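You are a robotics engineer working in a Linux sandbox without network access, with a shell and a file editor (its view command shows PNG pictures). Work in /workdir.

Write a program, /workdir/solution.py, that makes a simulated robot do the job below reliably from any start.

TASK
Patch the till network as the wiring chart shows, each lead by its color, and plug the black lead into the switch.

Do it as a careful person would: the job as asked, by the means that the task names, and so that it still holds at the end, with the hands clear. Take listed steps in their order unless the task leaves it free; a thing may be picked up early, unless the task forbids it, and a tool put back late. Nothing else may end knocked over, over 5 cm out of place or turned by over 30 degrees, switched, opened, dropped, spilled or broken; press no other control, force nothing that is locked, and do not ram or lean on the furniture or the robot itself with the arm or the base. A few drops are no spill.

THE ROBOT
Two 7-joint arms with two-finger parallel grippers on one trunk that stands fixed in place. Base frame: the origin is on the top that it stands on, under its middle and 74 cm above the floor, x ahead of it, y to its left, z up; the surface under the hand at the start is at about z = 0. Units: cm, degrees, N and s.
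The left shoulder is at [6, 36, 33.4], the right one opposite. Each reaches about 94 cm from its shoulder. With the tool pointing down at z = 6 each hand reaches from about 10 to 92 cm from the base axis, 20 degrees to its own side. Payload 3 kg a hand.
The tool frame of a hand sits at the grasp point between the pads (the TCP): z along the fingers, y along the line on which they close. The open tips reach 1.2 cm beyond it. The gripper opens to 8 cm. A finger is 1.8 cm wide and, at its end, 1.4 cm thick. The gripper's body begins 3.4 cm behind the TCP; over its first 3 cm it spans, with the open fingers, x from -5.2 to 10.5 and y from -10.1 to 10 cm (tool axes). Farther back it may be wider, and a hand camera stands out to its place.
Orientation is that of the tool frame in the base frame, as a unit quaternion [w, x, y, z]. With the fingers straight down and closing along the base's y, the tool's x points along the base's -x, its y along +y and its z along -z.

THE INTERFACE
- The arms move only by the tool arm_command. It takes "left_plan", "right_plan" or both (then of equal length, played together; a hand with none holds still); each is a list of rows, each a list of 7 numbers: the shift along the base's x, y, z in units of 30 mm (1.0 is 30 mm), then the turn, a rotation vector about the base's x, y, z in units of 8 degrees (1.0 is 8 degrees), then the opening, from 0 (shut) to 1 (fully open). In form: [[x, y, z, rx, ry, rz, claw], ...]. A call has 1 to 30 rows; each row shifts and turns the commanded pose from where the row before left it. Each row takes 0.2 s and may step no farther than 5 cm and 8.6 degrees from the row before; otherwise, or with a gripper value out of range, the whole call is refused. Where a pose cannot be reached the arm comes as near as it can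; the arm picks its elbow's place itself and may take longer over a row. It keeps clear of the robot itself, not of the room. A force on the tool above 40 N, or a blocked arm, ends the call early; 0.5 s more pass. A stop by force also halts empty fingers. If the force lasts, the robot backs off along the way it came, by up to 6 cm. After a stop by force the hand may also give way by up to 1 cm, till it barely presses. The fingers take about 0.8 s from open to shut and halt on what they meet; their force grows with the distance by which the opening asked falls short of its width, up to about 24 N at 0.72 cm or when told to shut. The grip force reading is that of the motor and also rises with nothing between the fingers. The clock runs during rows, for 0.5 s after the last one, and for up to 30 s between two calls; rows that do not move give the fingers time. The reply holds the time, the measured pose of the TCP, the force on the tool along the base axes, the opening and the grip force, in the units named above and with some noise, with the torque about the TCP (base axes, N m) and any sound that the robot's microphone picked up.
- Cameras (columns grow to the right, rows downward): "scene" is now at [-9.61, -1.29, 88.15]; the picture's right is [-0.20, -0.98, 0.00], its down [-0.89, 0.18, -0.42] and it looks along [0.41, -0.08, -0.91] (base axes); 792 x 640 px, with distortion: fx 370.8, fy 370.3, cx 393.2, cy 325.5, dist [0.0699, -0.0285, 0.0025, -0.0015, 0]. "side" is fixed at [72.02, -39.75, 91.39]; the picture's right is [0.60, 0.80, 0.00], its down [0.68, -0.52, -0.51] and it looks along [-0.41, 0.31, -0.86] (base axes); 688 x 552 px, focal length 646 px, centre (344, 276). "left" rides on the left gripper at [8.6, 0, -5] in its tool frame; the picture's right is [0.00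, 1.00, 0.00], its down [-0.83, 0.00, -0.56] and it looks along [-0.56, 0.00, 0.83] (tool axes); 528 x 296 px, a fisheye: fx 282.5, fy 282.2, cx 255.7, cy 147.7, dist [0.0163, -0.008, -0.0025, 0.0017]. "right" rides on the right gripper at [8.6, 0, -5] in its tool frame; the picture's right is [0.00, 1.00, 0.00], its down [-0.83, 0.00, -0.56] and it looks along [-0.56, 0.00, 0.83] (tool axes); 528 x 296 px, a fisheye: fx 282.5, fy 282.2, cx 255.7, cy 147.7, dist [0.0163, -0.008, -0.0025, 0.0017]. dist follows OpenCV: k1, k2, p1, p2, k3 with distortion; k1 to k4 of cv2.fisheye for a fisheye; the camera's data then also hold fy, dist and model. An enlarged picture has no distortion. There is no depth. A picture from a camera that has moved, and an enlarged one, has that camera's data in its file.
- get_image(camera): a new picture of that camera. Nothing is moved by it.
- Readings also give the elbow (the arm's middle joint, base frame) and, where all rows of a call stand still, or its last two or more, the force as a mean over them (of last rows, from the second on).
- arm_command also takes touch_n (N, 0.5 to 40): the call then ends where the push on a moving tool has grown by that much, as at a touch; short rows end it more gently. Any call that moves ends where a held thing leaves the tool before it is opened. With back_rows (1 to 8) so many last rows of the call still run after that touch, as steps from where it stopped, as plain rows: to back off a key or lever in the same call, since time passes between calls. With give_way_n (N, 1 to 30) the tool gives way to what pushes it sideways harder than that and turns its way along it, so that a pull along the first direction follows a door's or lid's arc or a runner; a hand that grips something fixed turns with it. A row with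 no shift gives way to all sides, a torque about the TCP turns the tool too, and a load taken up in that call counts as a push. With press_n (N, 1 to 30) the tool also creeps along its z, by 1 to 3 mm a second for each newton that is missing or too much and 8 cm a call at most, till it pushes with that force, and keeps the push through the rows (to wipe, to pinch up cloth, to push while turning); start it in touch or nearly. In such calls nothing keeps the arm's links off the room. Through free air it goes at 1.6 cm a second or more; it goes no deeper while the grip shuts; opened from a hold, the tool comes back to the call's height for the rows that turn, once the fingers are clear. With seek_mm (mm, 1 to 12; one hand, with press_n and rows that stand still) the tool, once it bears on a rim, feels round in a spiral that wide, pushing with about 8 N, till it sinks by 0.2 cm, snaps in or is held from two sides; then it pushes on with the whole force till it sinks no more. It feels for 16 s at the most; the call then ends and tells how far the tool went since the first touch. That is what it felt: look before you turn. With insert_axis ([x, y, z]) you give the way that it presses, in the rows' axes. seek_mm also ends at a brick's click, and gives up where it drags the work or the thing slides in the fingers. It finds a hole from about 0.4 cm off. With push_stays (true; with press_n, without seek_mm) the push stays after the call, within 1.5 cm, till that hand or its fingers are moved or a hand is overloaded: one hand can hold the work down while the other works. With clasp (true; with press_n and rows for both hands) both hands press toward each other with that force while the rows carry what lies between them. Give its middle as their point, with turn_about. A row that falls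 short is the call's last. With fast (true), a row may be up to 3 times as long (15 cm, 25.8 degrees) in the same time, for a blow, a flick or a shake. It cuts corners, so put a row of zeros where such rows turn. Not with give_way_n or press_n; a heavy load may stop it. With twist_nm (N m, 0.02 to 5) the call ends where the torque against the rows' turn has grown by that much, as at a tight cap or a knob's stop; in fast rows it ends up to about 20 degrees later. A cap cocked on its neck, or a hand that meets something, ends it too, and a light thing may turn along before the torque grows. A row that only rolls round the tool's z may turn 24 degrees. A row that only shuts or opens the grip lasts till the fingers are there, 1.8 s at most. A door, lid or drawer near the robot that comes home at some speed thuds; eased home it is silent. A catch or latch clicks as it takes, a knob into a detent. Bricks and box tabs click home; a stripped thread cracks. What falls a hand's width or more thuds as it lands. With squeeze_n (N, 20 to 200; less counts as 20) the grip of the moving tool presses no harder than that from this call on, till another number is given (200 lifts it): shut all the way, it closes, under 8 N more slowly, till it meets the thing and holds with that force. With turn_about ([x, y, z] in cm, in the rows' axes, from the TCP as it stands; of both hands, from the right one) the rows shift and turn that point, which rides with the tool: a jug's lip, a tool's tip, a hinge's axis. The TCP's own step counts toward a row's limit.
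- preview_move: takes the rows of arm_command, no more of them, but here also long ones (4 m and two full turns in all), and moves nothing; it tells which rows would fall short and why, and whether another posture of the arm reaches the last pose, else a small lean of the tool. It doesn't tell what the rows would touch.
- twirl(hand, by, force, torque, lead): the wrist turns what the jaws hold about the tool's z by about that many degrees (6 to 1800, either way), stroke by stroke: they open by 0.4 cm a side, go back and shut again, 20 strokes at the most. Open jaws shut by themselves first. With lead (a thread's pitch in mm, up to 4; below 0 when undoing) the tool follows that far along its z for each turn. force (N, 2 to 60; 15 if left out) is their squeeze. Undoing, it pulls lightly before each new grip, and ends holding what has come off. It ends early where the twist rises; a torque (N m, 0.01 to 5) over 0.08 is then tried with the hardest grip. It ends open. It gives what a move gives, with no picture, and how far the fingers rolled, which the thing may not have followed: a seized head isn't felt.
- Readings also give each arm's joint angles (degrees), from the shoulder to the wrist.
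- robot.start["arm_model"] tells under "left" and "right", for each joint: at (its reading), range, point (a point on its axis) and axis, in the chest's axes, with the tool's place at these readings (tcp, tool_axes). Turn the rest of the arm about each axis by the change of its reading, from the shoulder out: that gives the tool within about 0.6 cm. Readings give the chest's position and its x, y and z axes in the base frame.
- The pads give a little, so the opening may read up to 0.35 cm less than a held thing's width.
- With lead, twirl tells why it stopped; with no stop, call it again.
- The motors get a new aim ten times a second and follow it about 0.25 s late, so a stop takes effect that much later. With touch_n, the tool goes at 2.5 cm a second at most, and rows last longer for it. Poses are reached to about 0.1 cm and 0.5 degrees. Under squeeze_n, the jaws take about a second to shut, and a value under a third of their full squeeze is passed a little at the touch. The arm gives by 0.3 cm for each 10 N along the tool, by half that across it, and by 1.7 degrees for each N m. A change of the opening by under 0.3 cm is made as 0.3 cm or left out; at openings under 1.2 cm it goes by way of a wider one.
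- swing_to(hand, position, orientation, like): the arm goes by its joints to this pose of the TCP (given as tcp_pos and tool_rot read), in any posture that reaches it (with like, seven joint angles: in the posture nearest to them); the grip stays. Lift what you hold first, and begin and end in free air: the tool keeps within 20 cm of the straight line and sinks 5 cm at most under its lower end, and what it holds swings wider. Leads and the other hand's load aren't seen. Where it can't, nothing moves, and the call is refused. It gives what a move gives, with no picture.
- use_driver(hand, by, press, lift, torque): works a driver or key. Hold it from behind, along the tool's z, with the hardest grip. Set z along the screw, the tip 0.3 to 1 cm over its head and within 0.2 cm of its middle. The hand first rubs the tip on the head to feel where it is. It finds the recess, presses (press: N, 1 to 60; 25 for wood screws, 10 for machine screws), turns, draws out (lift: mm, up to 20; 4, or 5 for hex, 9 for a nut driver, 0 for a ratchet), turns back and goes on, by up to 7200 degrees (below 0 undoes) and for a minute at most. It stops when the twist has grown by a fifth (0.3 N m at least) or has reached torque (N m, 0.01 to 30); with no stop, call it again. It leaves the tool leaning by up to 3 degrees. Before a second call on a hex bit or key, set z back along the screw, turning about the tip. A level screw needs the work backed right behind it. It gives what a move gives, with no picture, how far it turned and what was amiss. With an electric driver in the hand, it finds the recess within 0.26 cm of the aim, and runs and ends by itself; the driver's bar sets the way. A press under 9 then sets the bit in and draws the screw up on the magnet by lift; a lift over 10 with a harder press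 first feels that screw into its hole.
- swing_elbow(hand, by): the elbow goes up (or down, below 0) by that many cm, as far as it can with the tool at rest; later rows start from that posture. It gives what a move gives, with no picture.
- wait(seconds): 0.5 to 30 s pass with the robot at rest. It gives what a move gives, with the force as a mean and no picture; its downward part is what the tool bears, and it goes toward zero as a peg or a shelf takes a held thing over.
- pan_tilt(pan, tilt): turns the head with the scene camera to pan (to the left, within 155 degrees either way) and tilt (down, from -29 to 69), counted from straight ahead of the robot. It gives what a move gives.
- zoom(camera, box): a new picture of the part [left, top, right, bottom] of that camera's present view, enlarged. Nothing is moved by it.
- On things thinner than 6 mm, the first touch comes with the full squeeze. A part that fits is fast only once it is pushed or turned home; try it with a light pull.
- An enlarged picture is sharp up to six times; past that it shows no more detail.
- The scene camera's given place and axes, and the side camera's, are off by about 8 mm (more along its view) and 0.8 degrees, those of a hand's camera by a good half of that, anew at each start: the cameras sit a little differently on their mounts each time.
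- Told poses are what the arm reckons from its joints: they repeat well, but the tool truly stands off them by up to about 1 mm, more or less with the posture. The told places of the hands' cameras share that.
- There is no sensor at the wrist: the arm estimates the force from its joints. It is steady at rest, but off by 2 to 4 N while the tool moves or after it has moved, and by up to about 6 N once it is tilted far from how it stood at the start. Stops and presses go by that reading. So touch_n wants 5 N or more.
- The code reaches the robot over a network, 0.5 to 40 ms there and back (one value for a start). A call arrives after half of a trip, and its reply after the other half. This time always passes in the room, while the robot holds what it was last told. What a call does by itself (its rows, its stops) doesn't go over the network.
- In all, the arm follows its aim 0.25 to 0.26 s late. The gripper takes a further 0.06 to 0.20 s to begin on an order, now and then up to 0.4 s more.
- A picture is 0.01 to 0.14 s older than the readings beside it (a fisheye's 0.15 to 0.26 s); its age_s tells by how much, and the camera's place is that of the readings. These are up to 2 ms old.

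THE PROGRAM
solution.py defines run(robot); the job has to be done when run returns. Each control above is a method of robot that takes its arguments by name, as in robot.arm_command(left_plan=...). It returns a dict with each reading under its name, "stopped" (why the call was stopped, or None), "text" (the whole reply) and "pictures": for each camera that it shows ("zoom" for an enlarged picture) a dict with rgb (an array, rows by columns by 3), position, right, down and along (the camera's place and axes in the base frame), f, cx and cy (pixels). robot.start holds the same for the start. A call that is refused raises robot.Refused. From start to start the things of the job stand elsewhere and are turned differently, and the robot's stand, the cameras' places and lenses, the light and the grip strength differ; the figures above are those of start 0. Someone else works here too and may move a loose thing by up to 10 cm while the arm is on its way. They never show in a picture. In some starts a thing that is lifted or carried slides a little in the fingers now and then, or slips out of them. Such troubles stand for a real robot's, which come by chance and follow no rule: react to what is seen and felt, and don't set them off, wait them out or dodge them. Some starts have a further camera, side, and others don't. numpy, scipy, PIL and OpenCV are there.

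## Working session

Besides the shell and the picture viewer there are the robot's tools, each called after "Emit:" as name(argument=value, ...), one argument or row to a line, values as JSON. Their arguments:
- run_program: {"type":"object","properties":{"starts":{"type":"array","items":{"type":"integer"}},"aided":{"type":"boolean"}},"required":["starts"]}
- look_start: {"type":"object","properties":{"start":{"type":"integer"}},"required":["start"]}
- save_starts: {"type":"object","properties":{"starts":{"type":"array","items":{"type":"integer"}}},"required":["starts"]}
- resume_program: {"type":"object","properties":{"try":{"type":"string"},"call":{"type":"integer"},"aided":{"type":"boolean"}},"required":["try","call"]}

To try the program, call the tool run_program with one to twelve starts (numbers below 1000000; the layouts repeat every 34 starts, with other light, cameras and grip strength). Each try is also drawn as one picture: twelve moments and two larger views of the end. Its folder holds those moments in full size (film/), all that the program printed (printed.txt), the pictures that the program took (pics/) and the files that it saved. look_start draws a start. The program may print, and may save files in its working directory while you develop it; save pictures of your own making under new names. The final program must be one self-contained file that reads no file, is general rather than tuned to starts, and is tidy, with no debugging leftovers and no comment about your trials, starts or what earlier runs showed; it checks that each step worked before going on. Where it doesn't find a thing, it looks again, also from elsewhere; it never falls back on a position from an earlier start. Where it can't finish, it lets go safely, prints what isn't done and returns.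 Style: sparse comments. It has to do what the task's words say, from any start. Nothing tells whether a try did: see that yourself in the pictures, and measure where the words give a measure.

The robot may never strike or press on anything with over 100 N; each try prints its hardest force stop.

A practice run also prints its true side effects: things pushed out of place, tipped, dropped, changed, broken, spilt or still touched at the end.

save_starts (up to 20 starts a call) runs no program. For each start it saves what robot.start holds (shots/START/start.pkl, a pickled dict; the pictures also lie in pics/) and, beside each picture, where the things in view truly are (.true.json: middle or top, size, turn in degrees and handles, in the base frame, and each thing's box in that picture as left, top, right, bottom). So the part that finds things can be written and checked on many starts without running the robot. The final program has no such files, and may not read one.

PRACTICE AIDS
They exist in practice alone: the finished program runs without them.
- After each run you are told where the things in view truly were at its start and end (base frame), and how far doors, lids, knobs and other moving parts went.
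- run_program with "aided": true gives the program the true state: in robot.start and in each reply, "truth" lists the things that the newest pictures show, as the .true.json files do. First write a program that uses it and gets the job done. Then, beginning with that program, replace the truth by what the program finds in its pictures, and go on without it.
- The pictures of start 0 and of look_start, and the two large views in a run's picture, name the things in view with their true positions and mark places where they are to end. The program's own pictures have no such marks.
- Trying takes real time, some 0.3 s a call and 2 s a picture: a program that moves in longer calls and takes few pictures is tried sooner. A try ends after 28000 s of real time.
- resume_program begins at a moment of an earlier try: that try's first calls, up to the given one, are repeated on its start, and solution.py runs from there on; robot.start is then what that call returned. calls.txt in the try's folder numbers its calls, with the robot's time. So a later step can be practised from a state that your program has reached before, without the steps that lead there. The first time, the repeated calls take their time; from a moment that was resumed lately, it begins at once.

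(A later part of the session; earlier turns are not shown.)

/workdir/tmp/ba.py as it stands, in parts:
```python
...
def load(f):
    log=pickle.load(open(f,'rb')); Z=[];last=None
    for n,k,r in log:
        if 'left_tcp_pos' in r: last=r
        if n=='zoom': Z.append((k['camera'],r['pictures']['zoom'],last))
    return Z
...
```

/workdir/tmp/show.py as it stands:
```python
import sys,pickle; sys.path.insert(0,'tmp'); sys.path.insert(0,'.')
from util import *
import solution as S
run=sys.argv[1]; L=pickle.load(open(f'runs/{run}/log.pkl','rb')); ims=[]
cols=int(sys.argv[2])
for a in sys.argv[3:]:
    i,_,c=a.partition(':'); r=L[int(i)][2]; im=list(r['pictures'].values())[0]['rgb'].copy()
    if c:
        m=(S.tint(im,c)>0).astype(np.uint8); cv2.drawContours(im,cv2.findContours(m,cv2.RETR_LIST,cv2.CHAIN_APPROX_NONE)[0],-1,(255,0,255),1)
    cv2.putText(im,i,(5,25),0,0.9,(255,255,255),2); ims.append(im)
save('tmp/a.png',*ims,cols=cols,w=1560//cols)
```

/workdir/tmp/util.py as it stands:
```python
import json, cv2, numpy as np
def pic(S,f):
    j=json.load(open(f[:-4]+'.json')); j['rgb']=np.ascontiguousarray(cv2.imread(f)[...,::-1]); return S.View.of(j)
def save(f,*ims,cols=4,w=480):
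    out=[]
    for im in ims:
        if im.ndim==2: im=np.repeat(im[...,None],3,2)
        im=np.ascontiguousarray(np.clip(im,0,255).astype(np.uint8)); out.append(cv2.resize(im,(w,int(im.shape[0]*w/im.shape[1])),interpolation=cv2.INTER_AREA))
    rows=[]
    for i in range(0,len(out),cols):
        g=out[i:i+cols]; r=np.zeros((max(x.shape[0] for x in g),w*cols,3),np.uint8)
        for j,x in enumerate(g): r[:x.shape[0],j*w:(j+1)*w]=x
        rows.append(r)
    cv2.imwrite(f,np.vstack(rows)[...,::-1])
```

View /workdir/runs/016_start27/film.png

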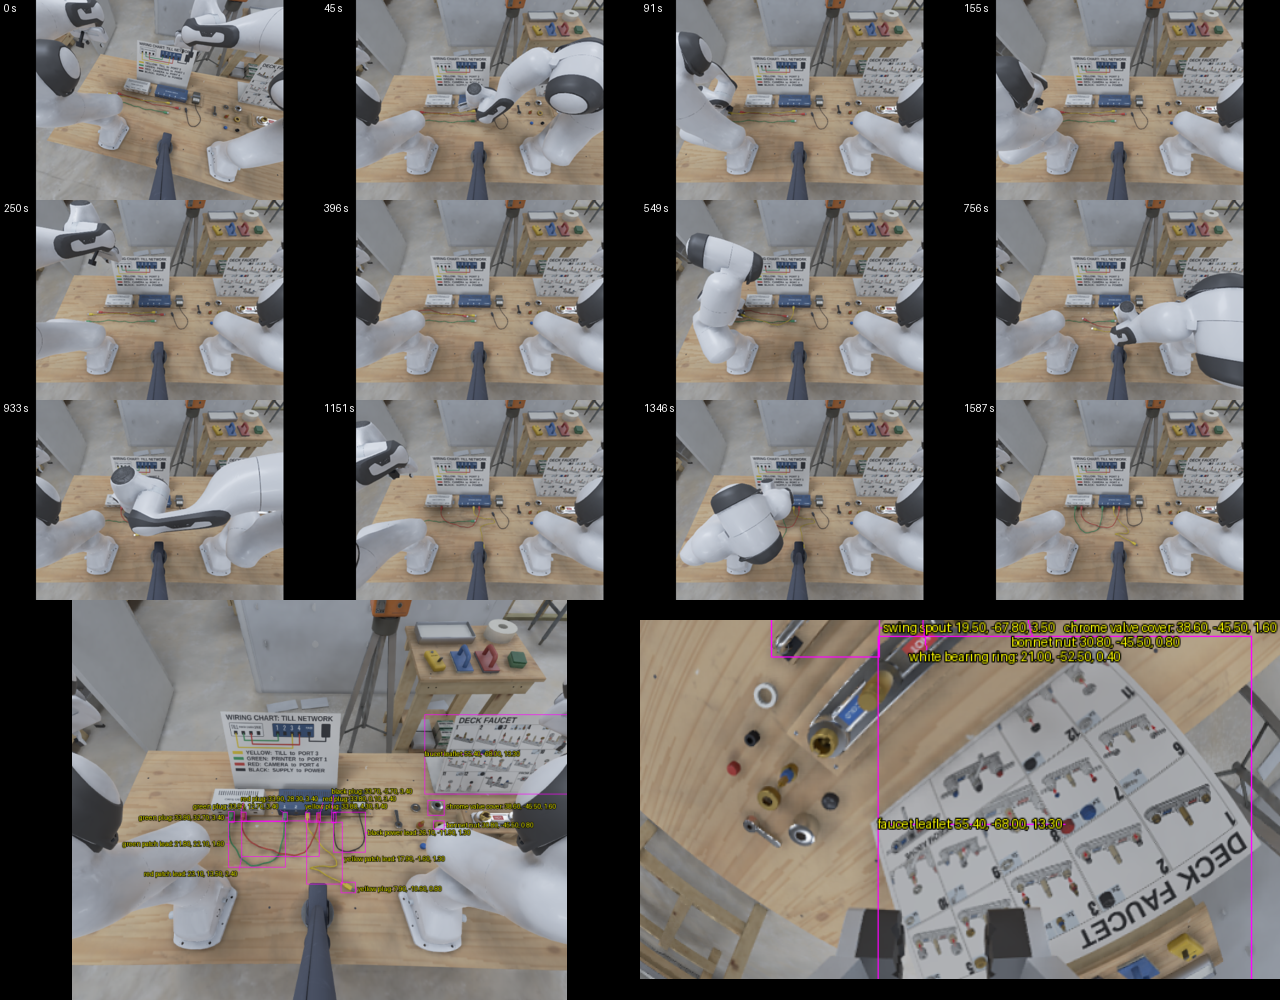

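```bash
cd /workdir; cat > tmp/calls.py <<'EOF'
import sys,pickle,numpy as np
L=pickle.load(open(f'runs/{sys.argv[1]}/log.pkl','rb'))
for rng in sys.argv[2:]:
    a,_,b=rng.partition('-')
    for i in range(int(a),int(b or a)+1):
        n,k,r=L[i]
        if isinstance(r,str): print(i,n,'REFUSED',r); continue
        if n=='preview_move': print(i,n,len(list(k.values())[0]),r['text'].replace('\n',' | ')[:520]); continue
        if n=='zoom': print(i,n,k['camera']); continue
        h=k.get('hand') or ('left' if 'left_plan' in k else 'right')
        print(i,n,h,{x:y for x,y in k.items() if 'plan' not in x and x not in('hand','position','orientation','like','insert_axis')},r.get(h+'_tcp_pos'),r.get(h+'_contact_force'),np.round(r.get(h+'_joint angles',[])).astype(int).tolist(),str(r.get('stopped'))[:150])
    print()
EOF
python tmp/calls.py 016_start27 66-77 96-97 163-164 260-266 533-541; sed -n '/^\[96 /,/^\[97 /p;/^\[163 /,/^\[164 /p' runs/016_start27/printed.txt | cut -c1-200
```

```text
66 arm_command left {} [29.05, 50.49, 1.43] [1.4, -0.6, 0.3] [21, 21, -37, 163, 84, 20, -188] None
67 arm_command left {} [28.94, 50.66, 6.49] [0.1, -0.7, -1.5] [32, -1, -62, 174, 26, 12, -146] None
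68 preview_move 12 left hand would fall short: row 2, 3, 4, 5, 6, 7, 8, 9, 10 (row 2: joint 4 at its end (1 is at the shoulder); short by 3.1 cm and 4.0 degrees; another posture of the arm reaches the last pose)
69 preview_move 12 left hand would fall short: row 2, 3, 4, 5, 6, 7, 8, 9, 10 (row 2: joint 4 at its end (1 is at the shoulder); short by 3.1 cm and 5.0 degrees; another posture of the arm reaches the last pose)
70 preview_move 12 left hand would fall short: row 2, 3, 4, 5, 6, 7, 8, 9, 10 (row 2: joint 4 at its end (1 is at the shoulder); short by 3.4 cm and 6.0 degrees; another posture of the arm reaches the last pose)
71 preview_move 13 left hand would fall short: row 2, 3, 4, 5, 6, 7, 8, 9, 10, 11 (row 2: joint 4 at its end (1 is at the shoulder); short by 2.6 cm and 4.0 degrees; another posture of the arm reaches the last pose)
72 preview_move 12 left hand would fall short: row 2, 3, 4, 5, 6, 7, 8, 9, 10 (row 2: joint 4 at its end (1 is at the shoulder); short by 3.1 cm and 3.0 degrees; another posture of the arm reaches the last pose)
73 preview_move 13 left hand would fall short: row 2, 3, 4, 5, 6, 7, 8, 9, 10, 11 (row 2: joint 4 at its end (1 is at the shoulder); short by 2.9 cm and 5.0 degrees; another posture of the arm reaches the last pose)
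74 preview_move 3 every row is in reach
75 arm_command left {'touch_n': 15.0} [29.04, 50.43, 3.48] [0.8, -0.5, -0.9] [11, 12, -30, 167, 68, 14, -176] None
76 arm_command left {'touch_n': 12} [29.0, 50.37, 1.57] [0.2, 0.4, 0.7] [8, 18, -25, 163, 80, 14, -186] None
77 arm_command left {} [28.99, 50.38, 1.46] [0.1, -0.1, -1.0] [7, 18, -25, 163, 80, 14, -186] None

96 arm_command left {} [29.11, 50.01, 1.5] [-0.8, 0.3, 0.6] [-24, 15, 2, 165, 66, 10, 2] None
97 arm_command left {} [29.14, 50.39, 5.69] [0.7, -0.8, -0.9] [-19, 2, -8, 171, 40, 14, 23] stopped in row 6 (left hand): the held thing left the tool; the commanded pose is now the measured one

163 arm_command left {} [30.79, 43.13, 2.02] [0.7, -1.0, -0.1] [-107, -43, 113, 165, 97, 49, 0] None
164 arm_command left {} [30.84, 43.47, 6.5] [-0.2, -1.1, -1.2] [-94, -39, 96, 169, 85, 49, 8] stopped in row 7 (left hand): the held thing left the tool; the commanded pose is now the measured one

260 arm_command left {} [29.62, 55.57, 1.42] [0.8, -1.0, -1.1] [-39, 17, -2, 168, -3, -6, 55] None
261 arm_command left {} [29.6, 55.54, 6.48] [0.0, -0.5, -1.2] [-40, 3, 0, 172, -2, 6, 54] None
262 zoom left
263 preview_move 19 left hand would fall short: row 8, 9, 10, 11, 12, 13, 14, 15 (row 8: the arm would meet the robot's body; short by 0.4 cm and 1.0 degrees; another posture of the arm reaches the last pose)
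264 preview_move 18 left hand would fall short: row 9, 10, 11, 12, 13, 14, 15 (row 9: the arm would meet the robot's body; short by 1.4 cm and 5.0 degrees; another posture of the arm reaches the last pose)
265 preview_move 18 left hand would fall short: row 10, 12, 13, 14, 15 (row 10: the arm would meet the robot's body; short by 2.1 cm and 7.0 degrees; another posture of the arm reaches the last pose)
266 preview_move 4 every row is in reach

533 arm_command right {} [15.92, 17.15, 1.46] [-0.6, 1.7, 0.9] [78, 33, 1, 131, 0, 9, -6] None
534 arm_command right {} [15.92, 16.92, 6.5] [2.0, 2.8, -0.1] [77, 25, 2, 134, 0, 15, -5] None
535 zoom right
536 preview_move 17 right hand would fall short: row 5, 6, 7, 8, 9, 10, 11, 12, 13 (row 5: the arm would meet the robot's body; short by 0.8 cm and 3.0 degrees; another posture of the arm reaches the last pose)
537 preview_move 16 right hand would fall short: row 5, 6, 7, 8, 9, 10, 11, 12, 13 (row 5: the arm would meet the robot's body; short by 0.7 cm and 2.0 degrees; another posture of the arm reaches the last pose)
538 preview_move 16 right hand would fall short: row 5, 6, 7, 8, 9, 10, 11, 12, 13 (row 5: the arm would meet the robot's body; short by 0.6 cm and 2.0 degrees; another posture of the arm reaches the last pose)
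539 preview_move 4 every row is in reach
540 arm_command right {'touch_n': 15.0} [13.87, 11.45, 3.47] [2.0, 0.1, 1.0] [72, 25, 7, 143, -3, 6, -18] None
541 arm_command right {'touch_n': 12} [13.84, 11.43, 1.53] [1.6, 0.4, 0.2] [72, 28, 6, 142, -3, 4, -18] None

[96 127s]    width 1.44
   # 97 stopped in row 6 (left hand): the held thing left the tool []
the left arm did not arrive (stopped in row 6 (left hand): the held thing left the tool; the commanded pose is now the measured one); looking again
[97 129s] plugged set() home set()
[163 224s]    width 1.4
   # 164 stopped in row 7 (left hand): the held thing left the tool []
the left arm did not arrive (stopped in row 7 (left hand): the held thing left the tool; the commanded pose is now the measured one); looking again
[164 226s] plugged set() home set()
```

```bash
cd /workdir; python tmp/calls.py 016_start27 443-451 484-492 711-716; python tmp/calls.py 016_start0 79-84; sed -n '/^\[70 104s\] DO/,/^\[113 172s\] DO/p' runs/016_start0/printed.txt | cut -c1-200; ls runs/016_start27/film
```

```text
443 arm_command right {} [18.59, 17.32, 1.24] [1.9, 1.6, 0.0] [74, 34, 2, 125, -3, 21, -4] None
444 arm_command right {} [18.6, 17.27, 6.44] [4.1, 1.6, -2.5] [73, 27, 3, 127, -3, 26, -4] None
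445 preview_move 9 right hand would fall short: row 8 (row 8: the arm would meet the robot's body; short by 0.9 cm and 0.0 degrees; another posture of the arm reaches the last pose)
446 preview_move 9 every row is in reach
447 arm_command right {'touch_n': 15.0} [15.16, -6.53, 6.61] [8.8, 8.6, -2.6] [131, 6, -48, 170, 32, 7, -45] stopped in row 18 (right hand): the force on the tool changed by as much as was asked; the commanded pose now lies on the row's line, as far along as 
448 arm_command right {} [15.04, -6.51, 6.54] [10.2, 9.4, -2.2] [131, 6, -49, 170, 30, 8, -44] None
449 arm_command right {'touch_n': 10} [15.09, -6.54, 1.58] [10.7, 10.0, 0.8] [137, 28, -44, 158, 87, 19, -86] None
450 arm_command right {} [15.27, -6.33, 1.74] [0.2, -0.5, -0.2] [137, 28, -44, 158, 86, 18, -86] None
451 arm_command right {} [16.86, -4.77, 32.76] [3.6, 2.4, -1.2] [114, -50, -38, 154, -30, 72, 1] None

484 arm_command right {} [19.71, 5.83, 1.24] [1.9, 0.0, -0.3] [70, 25, 2, 146, -4, 10, -48] None
485 arm_command right {} [19.7, 5.83, 6.47] [0.9, 1.5, -2.5] [68, 16, 3, 148, -3, 17, -49] None
486 preview_move 6 every row is in reach
487 arm_command right {'touch_n': 15.0} [18.69, -3.39, 6.57] [9.6, 5.0, -3.6] [139, 17, -57, 160, 55, 17, -94] stopped in row 8 (right hand): the force on the tool changed by as much as was asked; the commanded pose now lies on the row's line, as far along as t
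488 arm_command right {} [18.69, -3.42, 6.58] [10.0, 5.1, -4.6] [140, 17, -58, 160, 54, 18, -93] None
489 arm_command right {'touch_n': 10} [18.61, -3.4, 1.63] [6.0, 2.2, 1.8] [123, 27, -38, 154, 76, 16, -110] None
490 arm_command right {} [18.66, -3.38, 1.66] [0.4, -0.8, -0.4] [123, 27, -38, 154, 75, 17, -110] None
491 arm_command right {} [19.76, -3.39, 13.48] [4.4, -0.2, -1.3] [102, -11, -39, 164, -14, 24, -47] stopped in row 6 (right hand): the force on the tool passed its limit at 55 N (the readings are from after the stop); the commanded pose is now the me
492 swing_to right {} [42.84, -27.83, 25.76] [-2.1, 1.5, 0.0] [13, -24, 0, 155, 0, 49, -28] None

711 zoom left
712 preview_move 3 every row is in reach
713 arm_command left {} [11.07, -2.68, 4.29] [0.6, -2.1, -0.8] [80, 15, 2, 156, -3, 8, -88] None
714 arm_command left {'touch_n': 12} [11.1, -2.63, 1.26] [1.2, 0.8, -0.7] [80, 22, 1, 154, -5, 4, -87] stopped in row 7 (left hand): the force on the tool passed its limit at 40 N (the readings are from after the stop); the commanded pose is now the mea
715 arm_command left {'touch_n': 12} [11.09, -2.62, 1.26] [1.2, 0.6, -0.6] [80, 22, 1, 154, -5, 4, -87] None
716 arm_command left {} [11.1, -2.61, 1.24] [-0.2, -1.0, 0.5] [80, 22, 1, 154, -5, 4, -87] None

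79 preview_move 3 every row is in reach
80 arm_command left {} [37.1, -22.57, 5.63] [-0.5, -0.5, 0.1] [63, 41, 0, 102, -7, 35, 69] None
81 arm_command left {'touch_n': 12} [37.28, -22.55, 2.72] [-0.7, -0.1, 3.1] [63, 45, -1, 100, -8, 32, 69] None
82 arm_command left {} [37.28, -22.55, 2.72] [-2.1, 2.9, 9.3] [63, 45, -1, 100, -8, 33, 69] None
83 arm_command left {} [33.64, -22.63, 2.69] [-0.8, -0.4, 0.3] [66, 43, -1, 105, -8, 30, 73] stopped in row 8 (left hand): the force on the tool passed its limit at 40 N (the readings are from after the stop); the commanded pose is now the mea
84 arm_command left {} [33.56, -22.56, 32.98] [-0.8, 0.0, -0.7] [60, 17, 5, 96, -2, 67, 66] None

[70 104s] DO green 4 drag left [ -1.83 -39.86   2.62   0.     5.     0.  ] False
[75 114s]    fit [ -1.14 -40.68   0.7  -54.37   0.     0.  ] [ -1.37 -40.62   0.7  -55.81  -0.76  -4.28] 0.955 err [-0.01 -0.08 -0.02 -0.8  -0.76]
[76 114s]    plan drag [ -2.18 -39.59   2.64   0.     5.     0.  ] 0.0 8.5
[78 116s]    fit [ -1.05 -40.72   0.7  -54.44   0.     0.  ] [ -1.34 -40.63   0.73 -55.61   0.3   -0.49] 1.0 err [ 0.01 -0.09  0.01 -0.6   0.3 ]
[79 116s]    plan drag [ -2.16 -39.6    2.64   0.     5.     0.  ] 0.0 8.5
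[81 120s]    down [-0.06  0.    0.09  0.1   0.16 -0.01] [-0.7 -0.1  3.1]
   # 83 stopped in row 8 (left hand): the force on the tool passed its limit at 40 N (the readings are from after the  []
[83 122s] plugged {1} home {1}
[87 130s]    option 24.7 yellow 0 [-23.18   0.7  101.67] plug right [-22.86  -0.87   1.33 101.67   0.     0.  ] 3.0 True
[87 130s]    option 28.9 yellow 6 [-12.9  -47.03 -77.  ] plug left [-13.2  -45.46   1.58 -77.     0.    -5.  ] 3.0 True
[87 130s]    option 7.6 green 4 [ -3.83 -41.8  -63.65] plug left [ -4.75 -40.46   1.95 -63.65   0.    13.  ] 3.0 True
[87 130s]    option 15.6 red 2 [-6.63  5.33 65.6 ] plug right [-7.41  3.93  1.77 65.6   0.   -9.  ] 3.0 True
[87 130s]    option 17.6 red 7 [ -9.04 -42.52 -77.67] plug left [ -9.48 -40.98   2.1  -77.67   0.     5.  ] 3.0 True
[87 130s] DO green 4 plug left [ -4.75 -40.46   1.95 -63.65   0.    13.  ] True
[92 140s]    fit [ -3.66 -41.66   0.7  -61.37   0.     0.  ] [ -3.78 -41.52   0.5  -63.45  -0.67   2.83] 0.964 err [ 0.26 -0.04 -0.22  0.56 -0.67]
the green lead cannot be taken that way; looking again
[92 140s] plugged {1} home {1}
[96 147s]    option 24.6 yellow 0 [-23.17   0.67 101.67] plug right [-22.85  -0.89   1.33 101.67   0.     0.  ] 3.0 True
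[96 147s]    option 28.9 yellow 6 [-12.9  -47.03 -76.91] plug left [-13.21 -45.46   1.58 -76.91   0.    -5.  ] 3.0 True
[96 147s]    option 14.0 green 4 [ -3.82 -41.8  -63.6 ] plug left [  -4.74  -40.47    1.95 -243.6     0.    -13.  ] 3.0 False
[96 147s]    option 15.6 red 2 [-6.63  5.31 65.77] plug right [-7.41  3.9   1.77 65.77  0.   -9.  ] 3.0 True
[96 147s]    option 17.6 red 7 [ -9.05 -42.54 -78.07] plug left [ -9.48 -40.99   2.1  -78.07   0.     5.  ] 3.0 True
[96 147s] DO green 4 plug left [  -4.74  -40.47    1.95 -243.6     0.    -13.  ] False
[101 157s]    fit [ -3.93 -41.23   0.7  -61.98   0.     0.  ] [ -3.9  -41.61   0.7  -64.45   0.72   0.3 ] 0.734 err [ 0.13 -0.12 -0.01 -0.44  0.72]
[102 157s]    plan plug [  -4.8   -40.27    1.95 -244.45    0.    -13.  ] 3.0 7.624
[104 158s]    fit [ -3.96 -41.13   0.7  -61.6    0.     0.  ] [ -3.9  -41.63   0.74 -63.98   0.68   0.12] 0.804 err [ 0.13 -0.14  0.02  0.04  0.68]
[105 158s]    plan plug [  -4.76  -40.27    2.06 -243.98    0.     -9.  ] 3.0 7.138
[107 162s]    down [ 0.03 -0.   -0.05  0.14  0.13 -0.11] [-0.2 -0.9  1.3]
[108 163s]    width 1.47
   # 109 stopped in row 5 (left hand): the held thing left the tool []
the left arm did not arrive (stopped in row 5 (left hand): the held thing left the tool; the commanded pose is now the measured one); looking again
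[109 164s] plugged {1} home {1}
[113 172s]    option 24.7 yellow 0 [-23.2    0.72 101.54] plug right [-22.88  -0.85   1.33 101.54   0.     0.  ] 3.0 True
[113 172s]    option 28.9 yellow 6 [-12.9  -47.03 -77.  ] plug left [-13.2  -45.46   1.58 -77.     0.    -5.  ] 3.0 True
[113 172s]    option 16.6 green 4 [ -3.54 -41.67 -61.36] plug left [ -4.51 -40.38   1.95 -61.36   0.    13.  ] 3.0 True
[113 172s]    option 15.6 red 2 [-6.63  5.34 65.58] plug right [-7.41  3.94  1.77 65.58  0.   -9.  ] 3.0 True
[113 172s]    option 17.6 red 7 [ -9.05 -42.52 -77.74] plug left [ -9.48 -40.98   2.1  -77.74   0.     5.  ] 3.0 True
[113 172s] DO red 2 plug right [-7.41  3.94  1.77 65.58  0.   -9.  ] True
00_0s.png
01_45s.png
02_91s.png
03_155s.png
04_250s.png
05_396s.png
06_549s.png
07_756s.png
08_933s.png
09_1151s.png
10_1346s.png
11_1587s.png
```

```bash
cd /workdir; python tmp/show.py 016_start27 3 431 437 440 454 472 478 481 494 709
```

```text
Traceback (most recent call last):
  File "/workdir/tmp/show.py", line 7, in <module>
    i,_,c=a.partition(':'); r=L[int(i)][2]; im=list(r['pictures'].values())[0]['rgb'].copy()
                                               ~~~~~~~~~~~~~~~~~~~~~~~~~~~~^^^
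IndexError: list index out of range
```

```bash
cd /workdir; python - <<'EOF'
import pickle
L=pickle.load(open('runs/016_start27/log.pkl','rb'))
print([(i,k['camera']) for i,(n,k,r) in enumerate(L) if n=='zoom' and (425<i<500 or 700<i<715)])
EOF
python tmp/show.py 016_start27 2 431 454 472 494
```

```text
[(431, 'scene'), (436, 'right'), (439, 'right'), (454, 'scene'), (459, 'right'), (463, 'scene'), (468, 'right'), (472, 'scene'), (477, 'right'), (480, 'right'), (494, 'scene'), (499, 'right'), (703, 'scene'), (708, 'left'), (711, 'left')]
```

View /workdir/tmp/a.png

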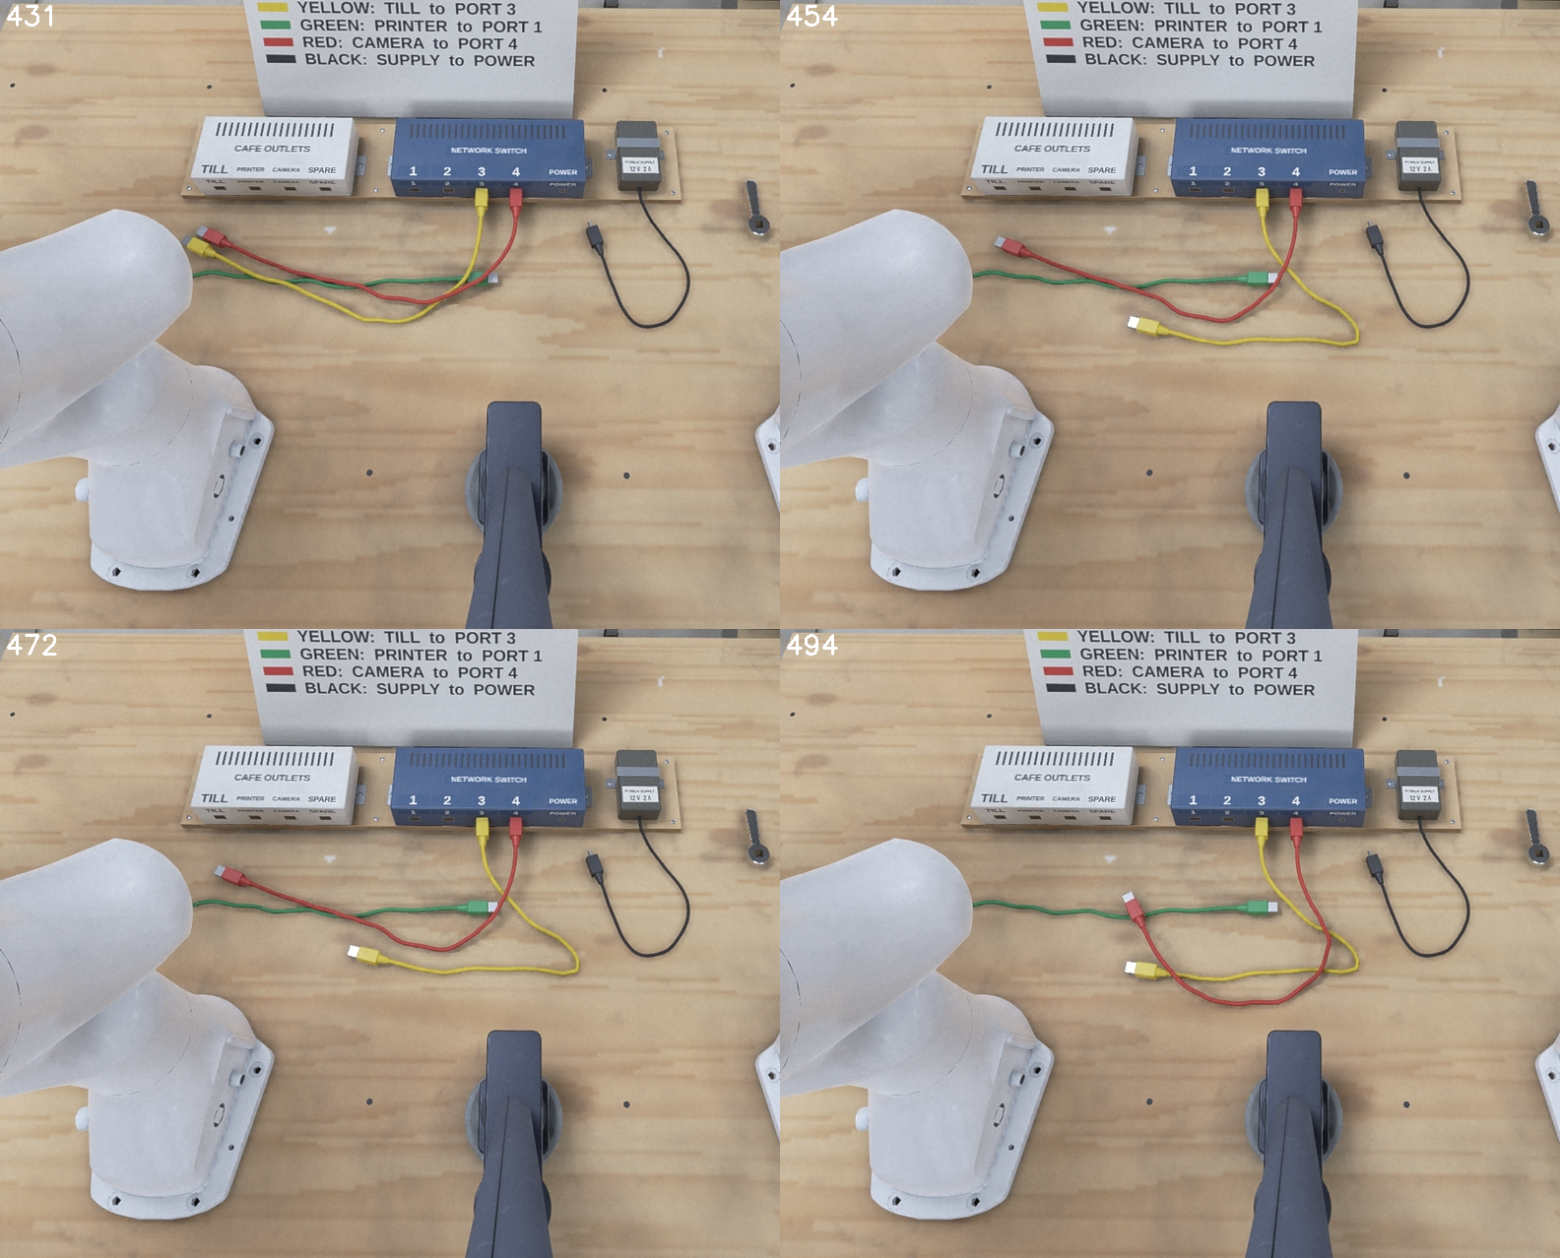

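View /workdir/runs/016_start27/film/07_756s.png

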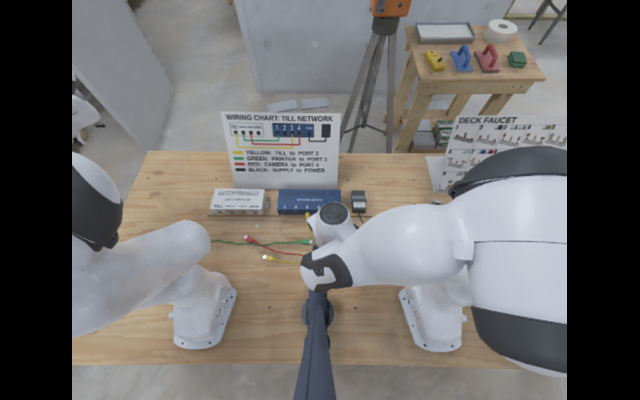

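```bash
cd /workdir; python - <<'EOF'
import pickle
L=pickle.load(open('runs/016_start27/log.pkl','rb'))
print([(i,k['camera']) for i,(n,k,r) in enumerate(L) if n=='zoom' and (45<i<86 or 200<i<228 or 955<i<966)])
EOF
sed -n '/^\[200 /,/^\[227 334s\] DO/p' runs/016_start27/printed.txt | cut -c1-170; python tmp/calls.py 016_start27 203-227 | cut -c1-260
```

```text
[(46, 'scene'), (50, 'left'), (55, 'left'), (62, 'left'), (80, 'scene'), (84, 'left'), (203, 'scene'), (207, 'left'), (213, 'left'), (220, 'right'), (226, 'right'), (964, 'scene'), (965, 'scene')]
[200 278s] plugged set() home set()
[203 284s]    option 7.3 yellow 6 [ -3.5 -33.8 -87.5] plug left [ -3.8  -32.21   1.95 -87.5    0.    13.  ] 3.0 True
[203 284s]    option 43.1 green 1 [-12.08  14.96  97.21] cable right [-11.64 -17.48   1.26  94.5    0.     0.  ] 2.0 False
[203 284s]    option 27.2 green 4 [-10.57 -33.64 -90.  ] plug left [-10.57 -32.04   1.33 -90.     0.     0.  ] 3.0 True
[203 284s]    option 25.8 red 7 [ -5.24 -28.59 -91.96] drag left [ -5.3  -27.34   2.62   0.     5.     0.  ] 0.0 False
[208 298s]    option 12.8 yellow 6 [ -3.5 -33.8 -87.5] drag right [ -3.66 -32.55   2.62   0.     5.     0.  ] 0.0 False
[208 298s]    option 32.8 green 1 [-11.36  15.42  92.86] plug left [-11.29  14.04   1.57  92.86 -20.     0.  ] 3.0 False
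[208 298s]    option 27.2 green 4 [-10.57 -33.64 -90.  ] plug left [-10.57 -32.04   1.33 -90.     0.     0.  ] 3.0 True
[208 298s]    option 19.2 red 2 [-4.97 20.21 87.83] plug left [-5.03 18.62  1.33 87.83  0.    0.  ] 3.0 True
[208 298s]    option 25.8 red 7 [ -5.24 -28.59 -91.96] drag left [ -5.3  -27.34   2.62   0.     5.     0.  ] 0.0 False
[215 309s]    option 12.8 yellow 6 [ -3.5 -33.8 -87.5] drag right [ -3.66 -32.55   2.62   0.     5.     0.  ] 0.0 False
[215 309s]    option 32.8 green 1 [-11.36  15.42  92.86] plug left [-11.29  14.04   1.57  92.86 -20.     0.  ] 3.0 False
[215 309s]    option 27.2 green 4 [-10.57 -33.64 -90.  ] plug left [-10.57 -32.04   1.33 -90.     0.     0.  ] 3.0 True
[215 309s]    option 19.2 red 2 [-4.97 20.21 87.83] plug left [-5.03 18.62  1.33 87.83  0.    0.  ] 3.0 True
[215 309s]    option 25.8 red 7 [ -5.24 -28.59 -91.96] drag left [ -5.3  -27.34   2.62   0.     5.     0.  ] 0.0 False
[222 322s]    option 12.8 yellow 6 [ -3.5 -33.8 -87.5] drag right [ -3.66 -32.55   2.62   0.     5.     0.  ] 0.0 False
[222 322s]    option 32.8 green 1 [-11.36  15.42  92.86] plug left [-11.29  14.04   1.57  92.86 -20.     0.  ] 3.0 False
[222 322s]    option 27.2 green 4 [-10.57 -33.64 -90.  ] plug left [-10.57 -32.04   1.33 -90.     0.     0.  ] 3.0 True
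[222 322s]    option 19.2 red 2 [-4.97 20.21 87.83] plug left [-5.03 18.62  1.33 87.83  0.    0.  ] 3.0 True
[222 322s]    option 25.8 red 7 [ -5.24 -28.59 -91.96] drag left [ -5.3  -27.34   2.62   0.     5.     0.  ] 0.0 False
[227 334s]    option 12.8 yellow 6 [ -3.5 -33.8 -87.5] drag right [ -3.66 -32.55   2.62   0.     5.     0.  ] 0.0 False
[227 334s]    option 32.8 green 1 [-11.36  15.42  92.86] plug left [-11.29  14.04   1.57  92.86 -20.     0.  ] 3.0 False
[227 334s]    option 27.2 green 4 [-10.57 -33.64 -90.  ] plug left [-10.57 -32.04   1.33 -90.     0.     0.  ] 3.0 True
[227 334s]    option 19.2 red 2 [-4.97 20.21 87.83] plug left [-5.03 18.62  1.33 87.83  0.    0.  ] 3.0 True
[227 334s]    option 25.8 red 7 [ -5.24 -28.59 -91.96] drag left [ -5.3  -27.34   2.62   0.     5.     0.  ] 0.0 False
[227 334s] DO yellow 6 drag right [ -3.66 -32.55   2.62   0.     5.     0.  ] False
203 zoom scene
204 swing_to left {} [37.99, 43.03, 32.98] [0.0, 0.3, -0.6] [-10, -41, -3, 156, -2, 64, -181] None
205 preview_move 2 every row is in reach
206 arm_command left {} [37.99, 43.03, 32.98] [-0.1, 0.3, -0.7] [-10, -41, -3, 156, -2, 64, -181] None
207 zoom left
208 swing_to left {} [35.74, 62.8, 37.95] [0.6, -1.5, -0.7] [-41, -28, 0, 140, 0, 68, 0] None
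209 swing_to left {} [42.57, 37.61, 35.51] [1.1, -1.4, -1.2] [-3, -34, 0, 148, 0, 66, 18] None
210 swing_to left {} [32.55, 16.05, 33.03] [0.2, -0.2, -0.6] [36, -40, 2, 155, 1, 64, 36] None
211 preview_move 2 every row is in reach
212 arm_command left {} [32.57, 16.08, 33.03] [0.2, -0.2, -0.5] [36, -40, 1, 155, 1, 64, 36] None
213 zoom left
214 swing_to left {} [42.59, 37.72, 35.48] [0.4, -0.3, 0.4] [-3, -34, 0, 148, 0, 66, 18] None
215 swing_to left {} [35.72, 62.79, 37.99] [-0.6, -0.4, -0.7] [-41, -28, -1, 140, 0, 68, 0] None
216 swing_to right {} [47.11, -28.89, 35.49] [0.4, 1.0, 0.4] [9, -24, 1, 140, 0, 64, 31] None
217 swing_to right {} [26.57, 2.08, 32.97] [2.9, 1.8, -1.0] [62, -20, 0, 140, 0, 60, 62] None
218 preview_move 2 every row is in reach
219 arm_command right {} [26.61, 2.05, 32.98] [3.0, 1.8, -1.0] [62, -20, 0, 140, 0, 60, 62] None
220 zoom right
221 swing_to right {} [47.05, -28.85, 35.53] [0.2, 1.6, 0.7] [10, -24, 0, 140, 0, 64, 31] None
222 swing_to right {} [35.72, -62.76, 37.96] [2.5, 0.6, -1.8] [-41, -28, -1, 140, 0, 68, 0] None
223 swing_to right {} [38.0, -42.96, 32.99] [2.8, 0.8, 0.4] [-10, -41, -2, 156, -2, 64, -180] None
224 preview_move 2 every row is in reach
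225 arm_command right {} [38.0, -42.97, 33.0] [2.8, 0.8, 0.3] [-10, -41, -2, 156, -2, 64, -180] None
226 zoom right
227 swing_to right {} [35.69, -62.72, 38.0] [2.6, 2.9, 0.4] [-42, -28, 0, 140, 0, 68, 0] None
```

```bash
cd /workdir; python tmp/show.py 016_start27 2 203:yellow 207:yellow 50:yellow 964:yellow
```

```text
(no output)
```

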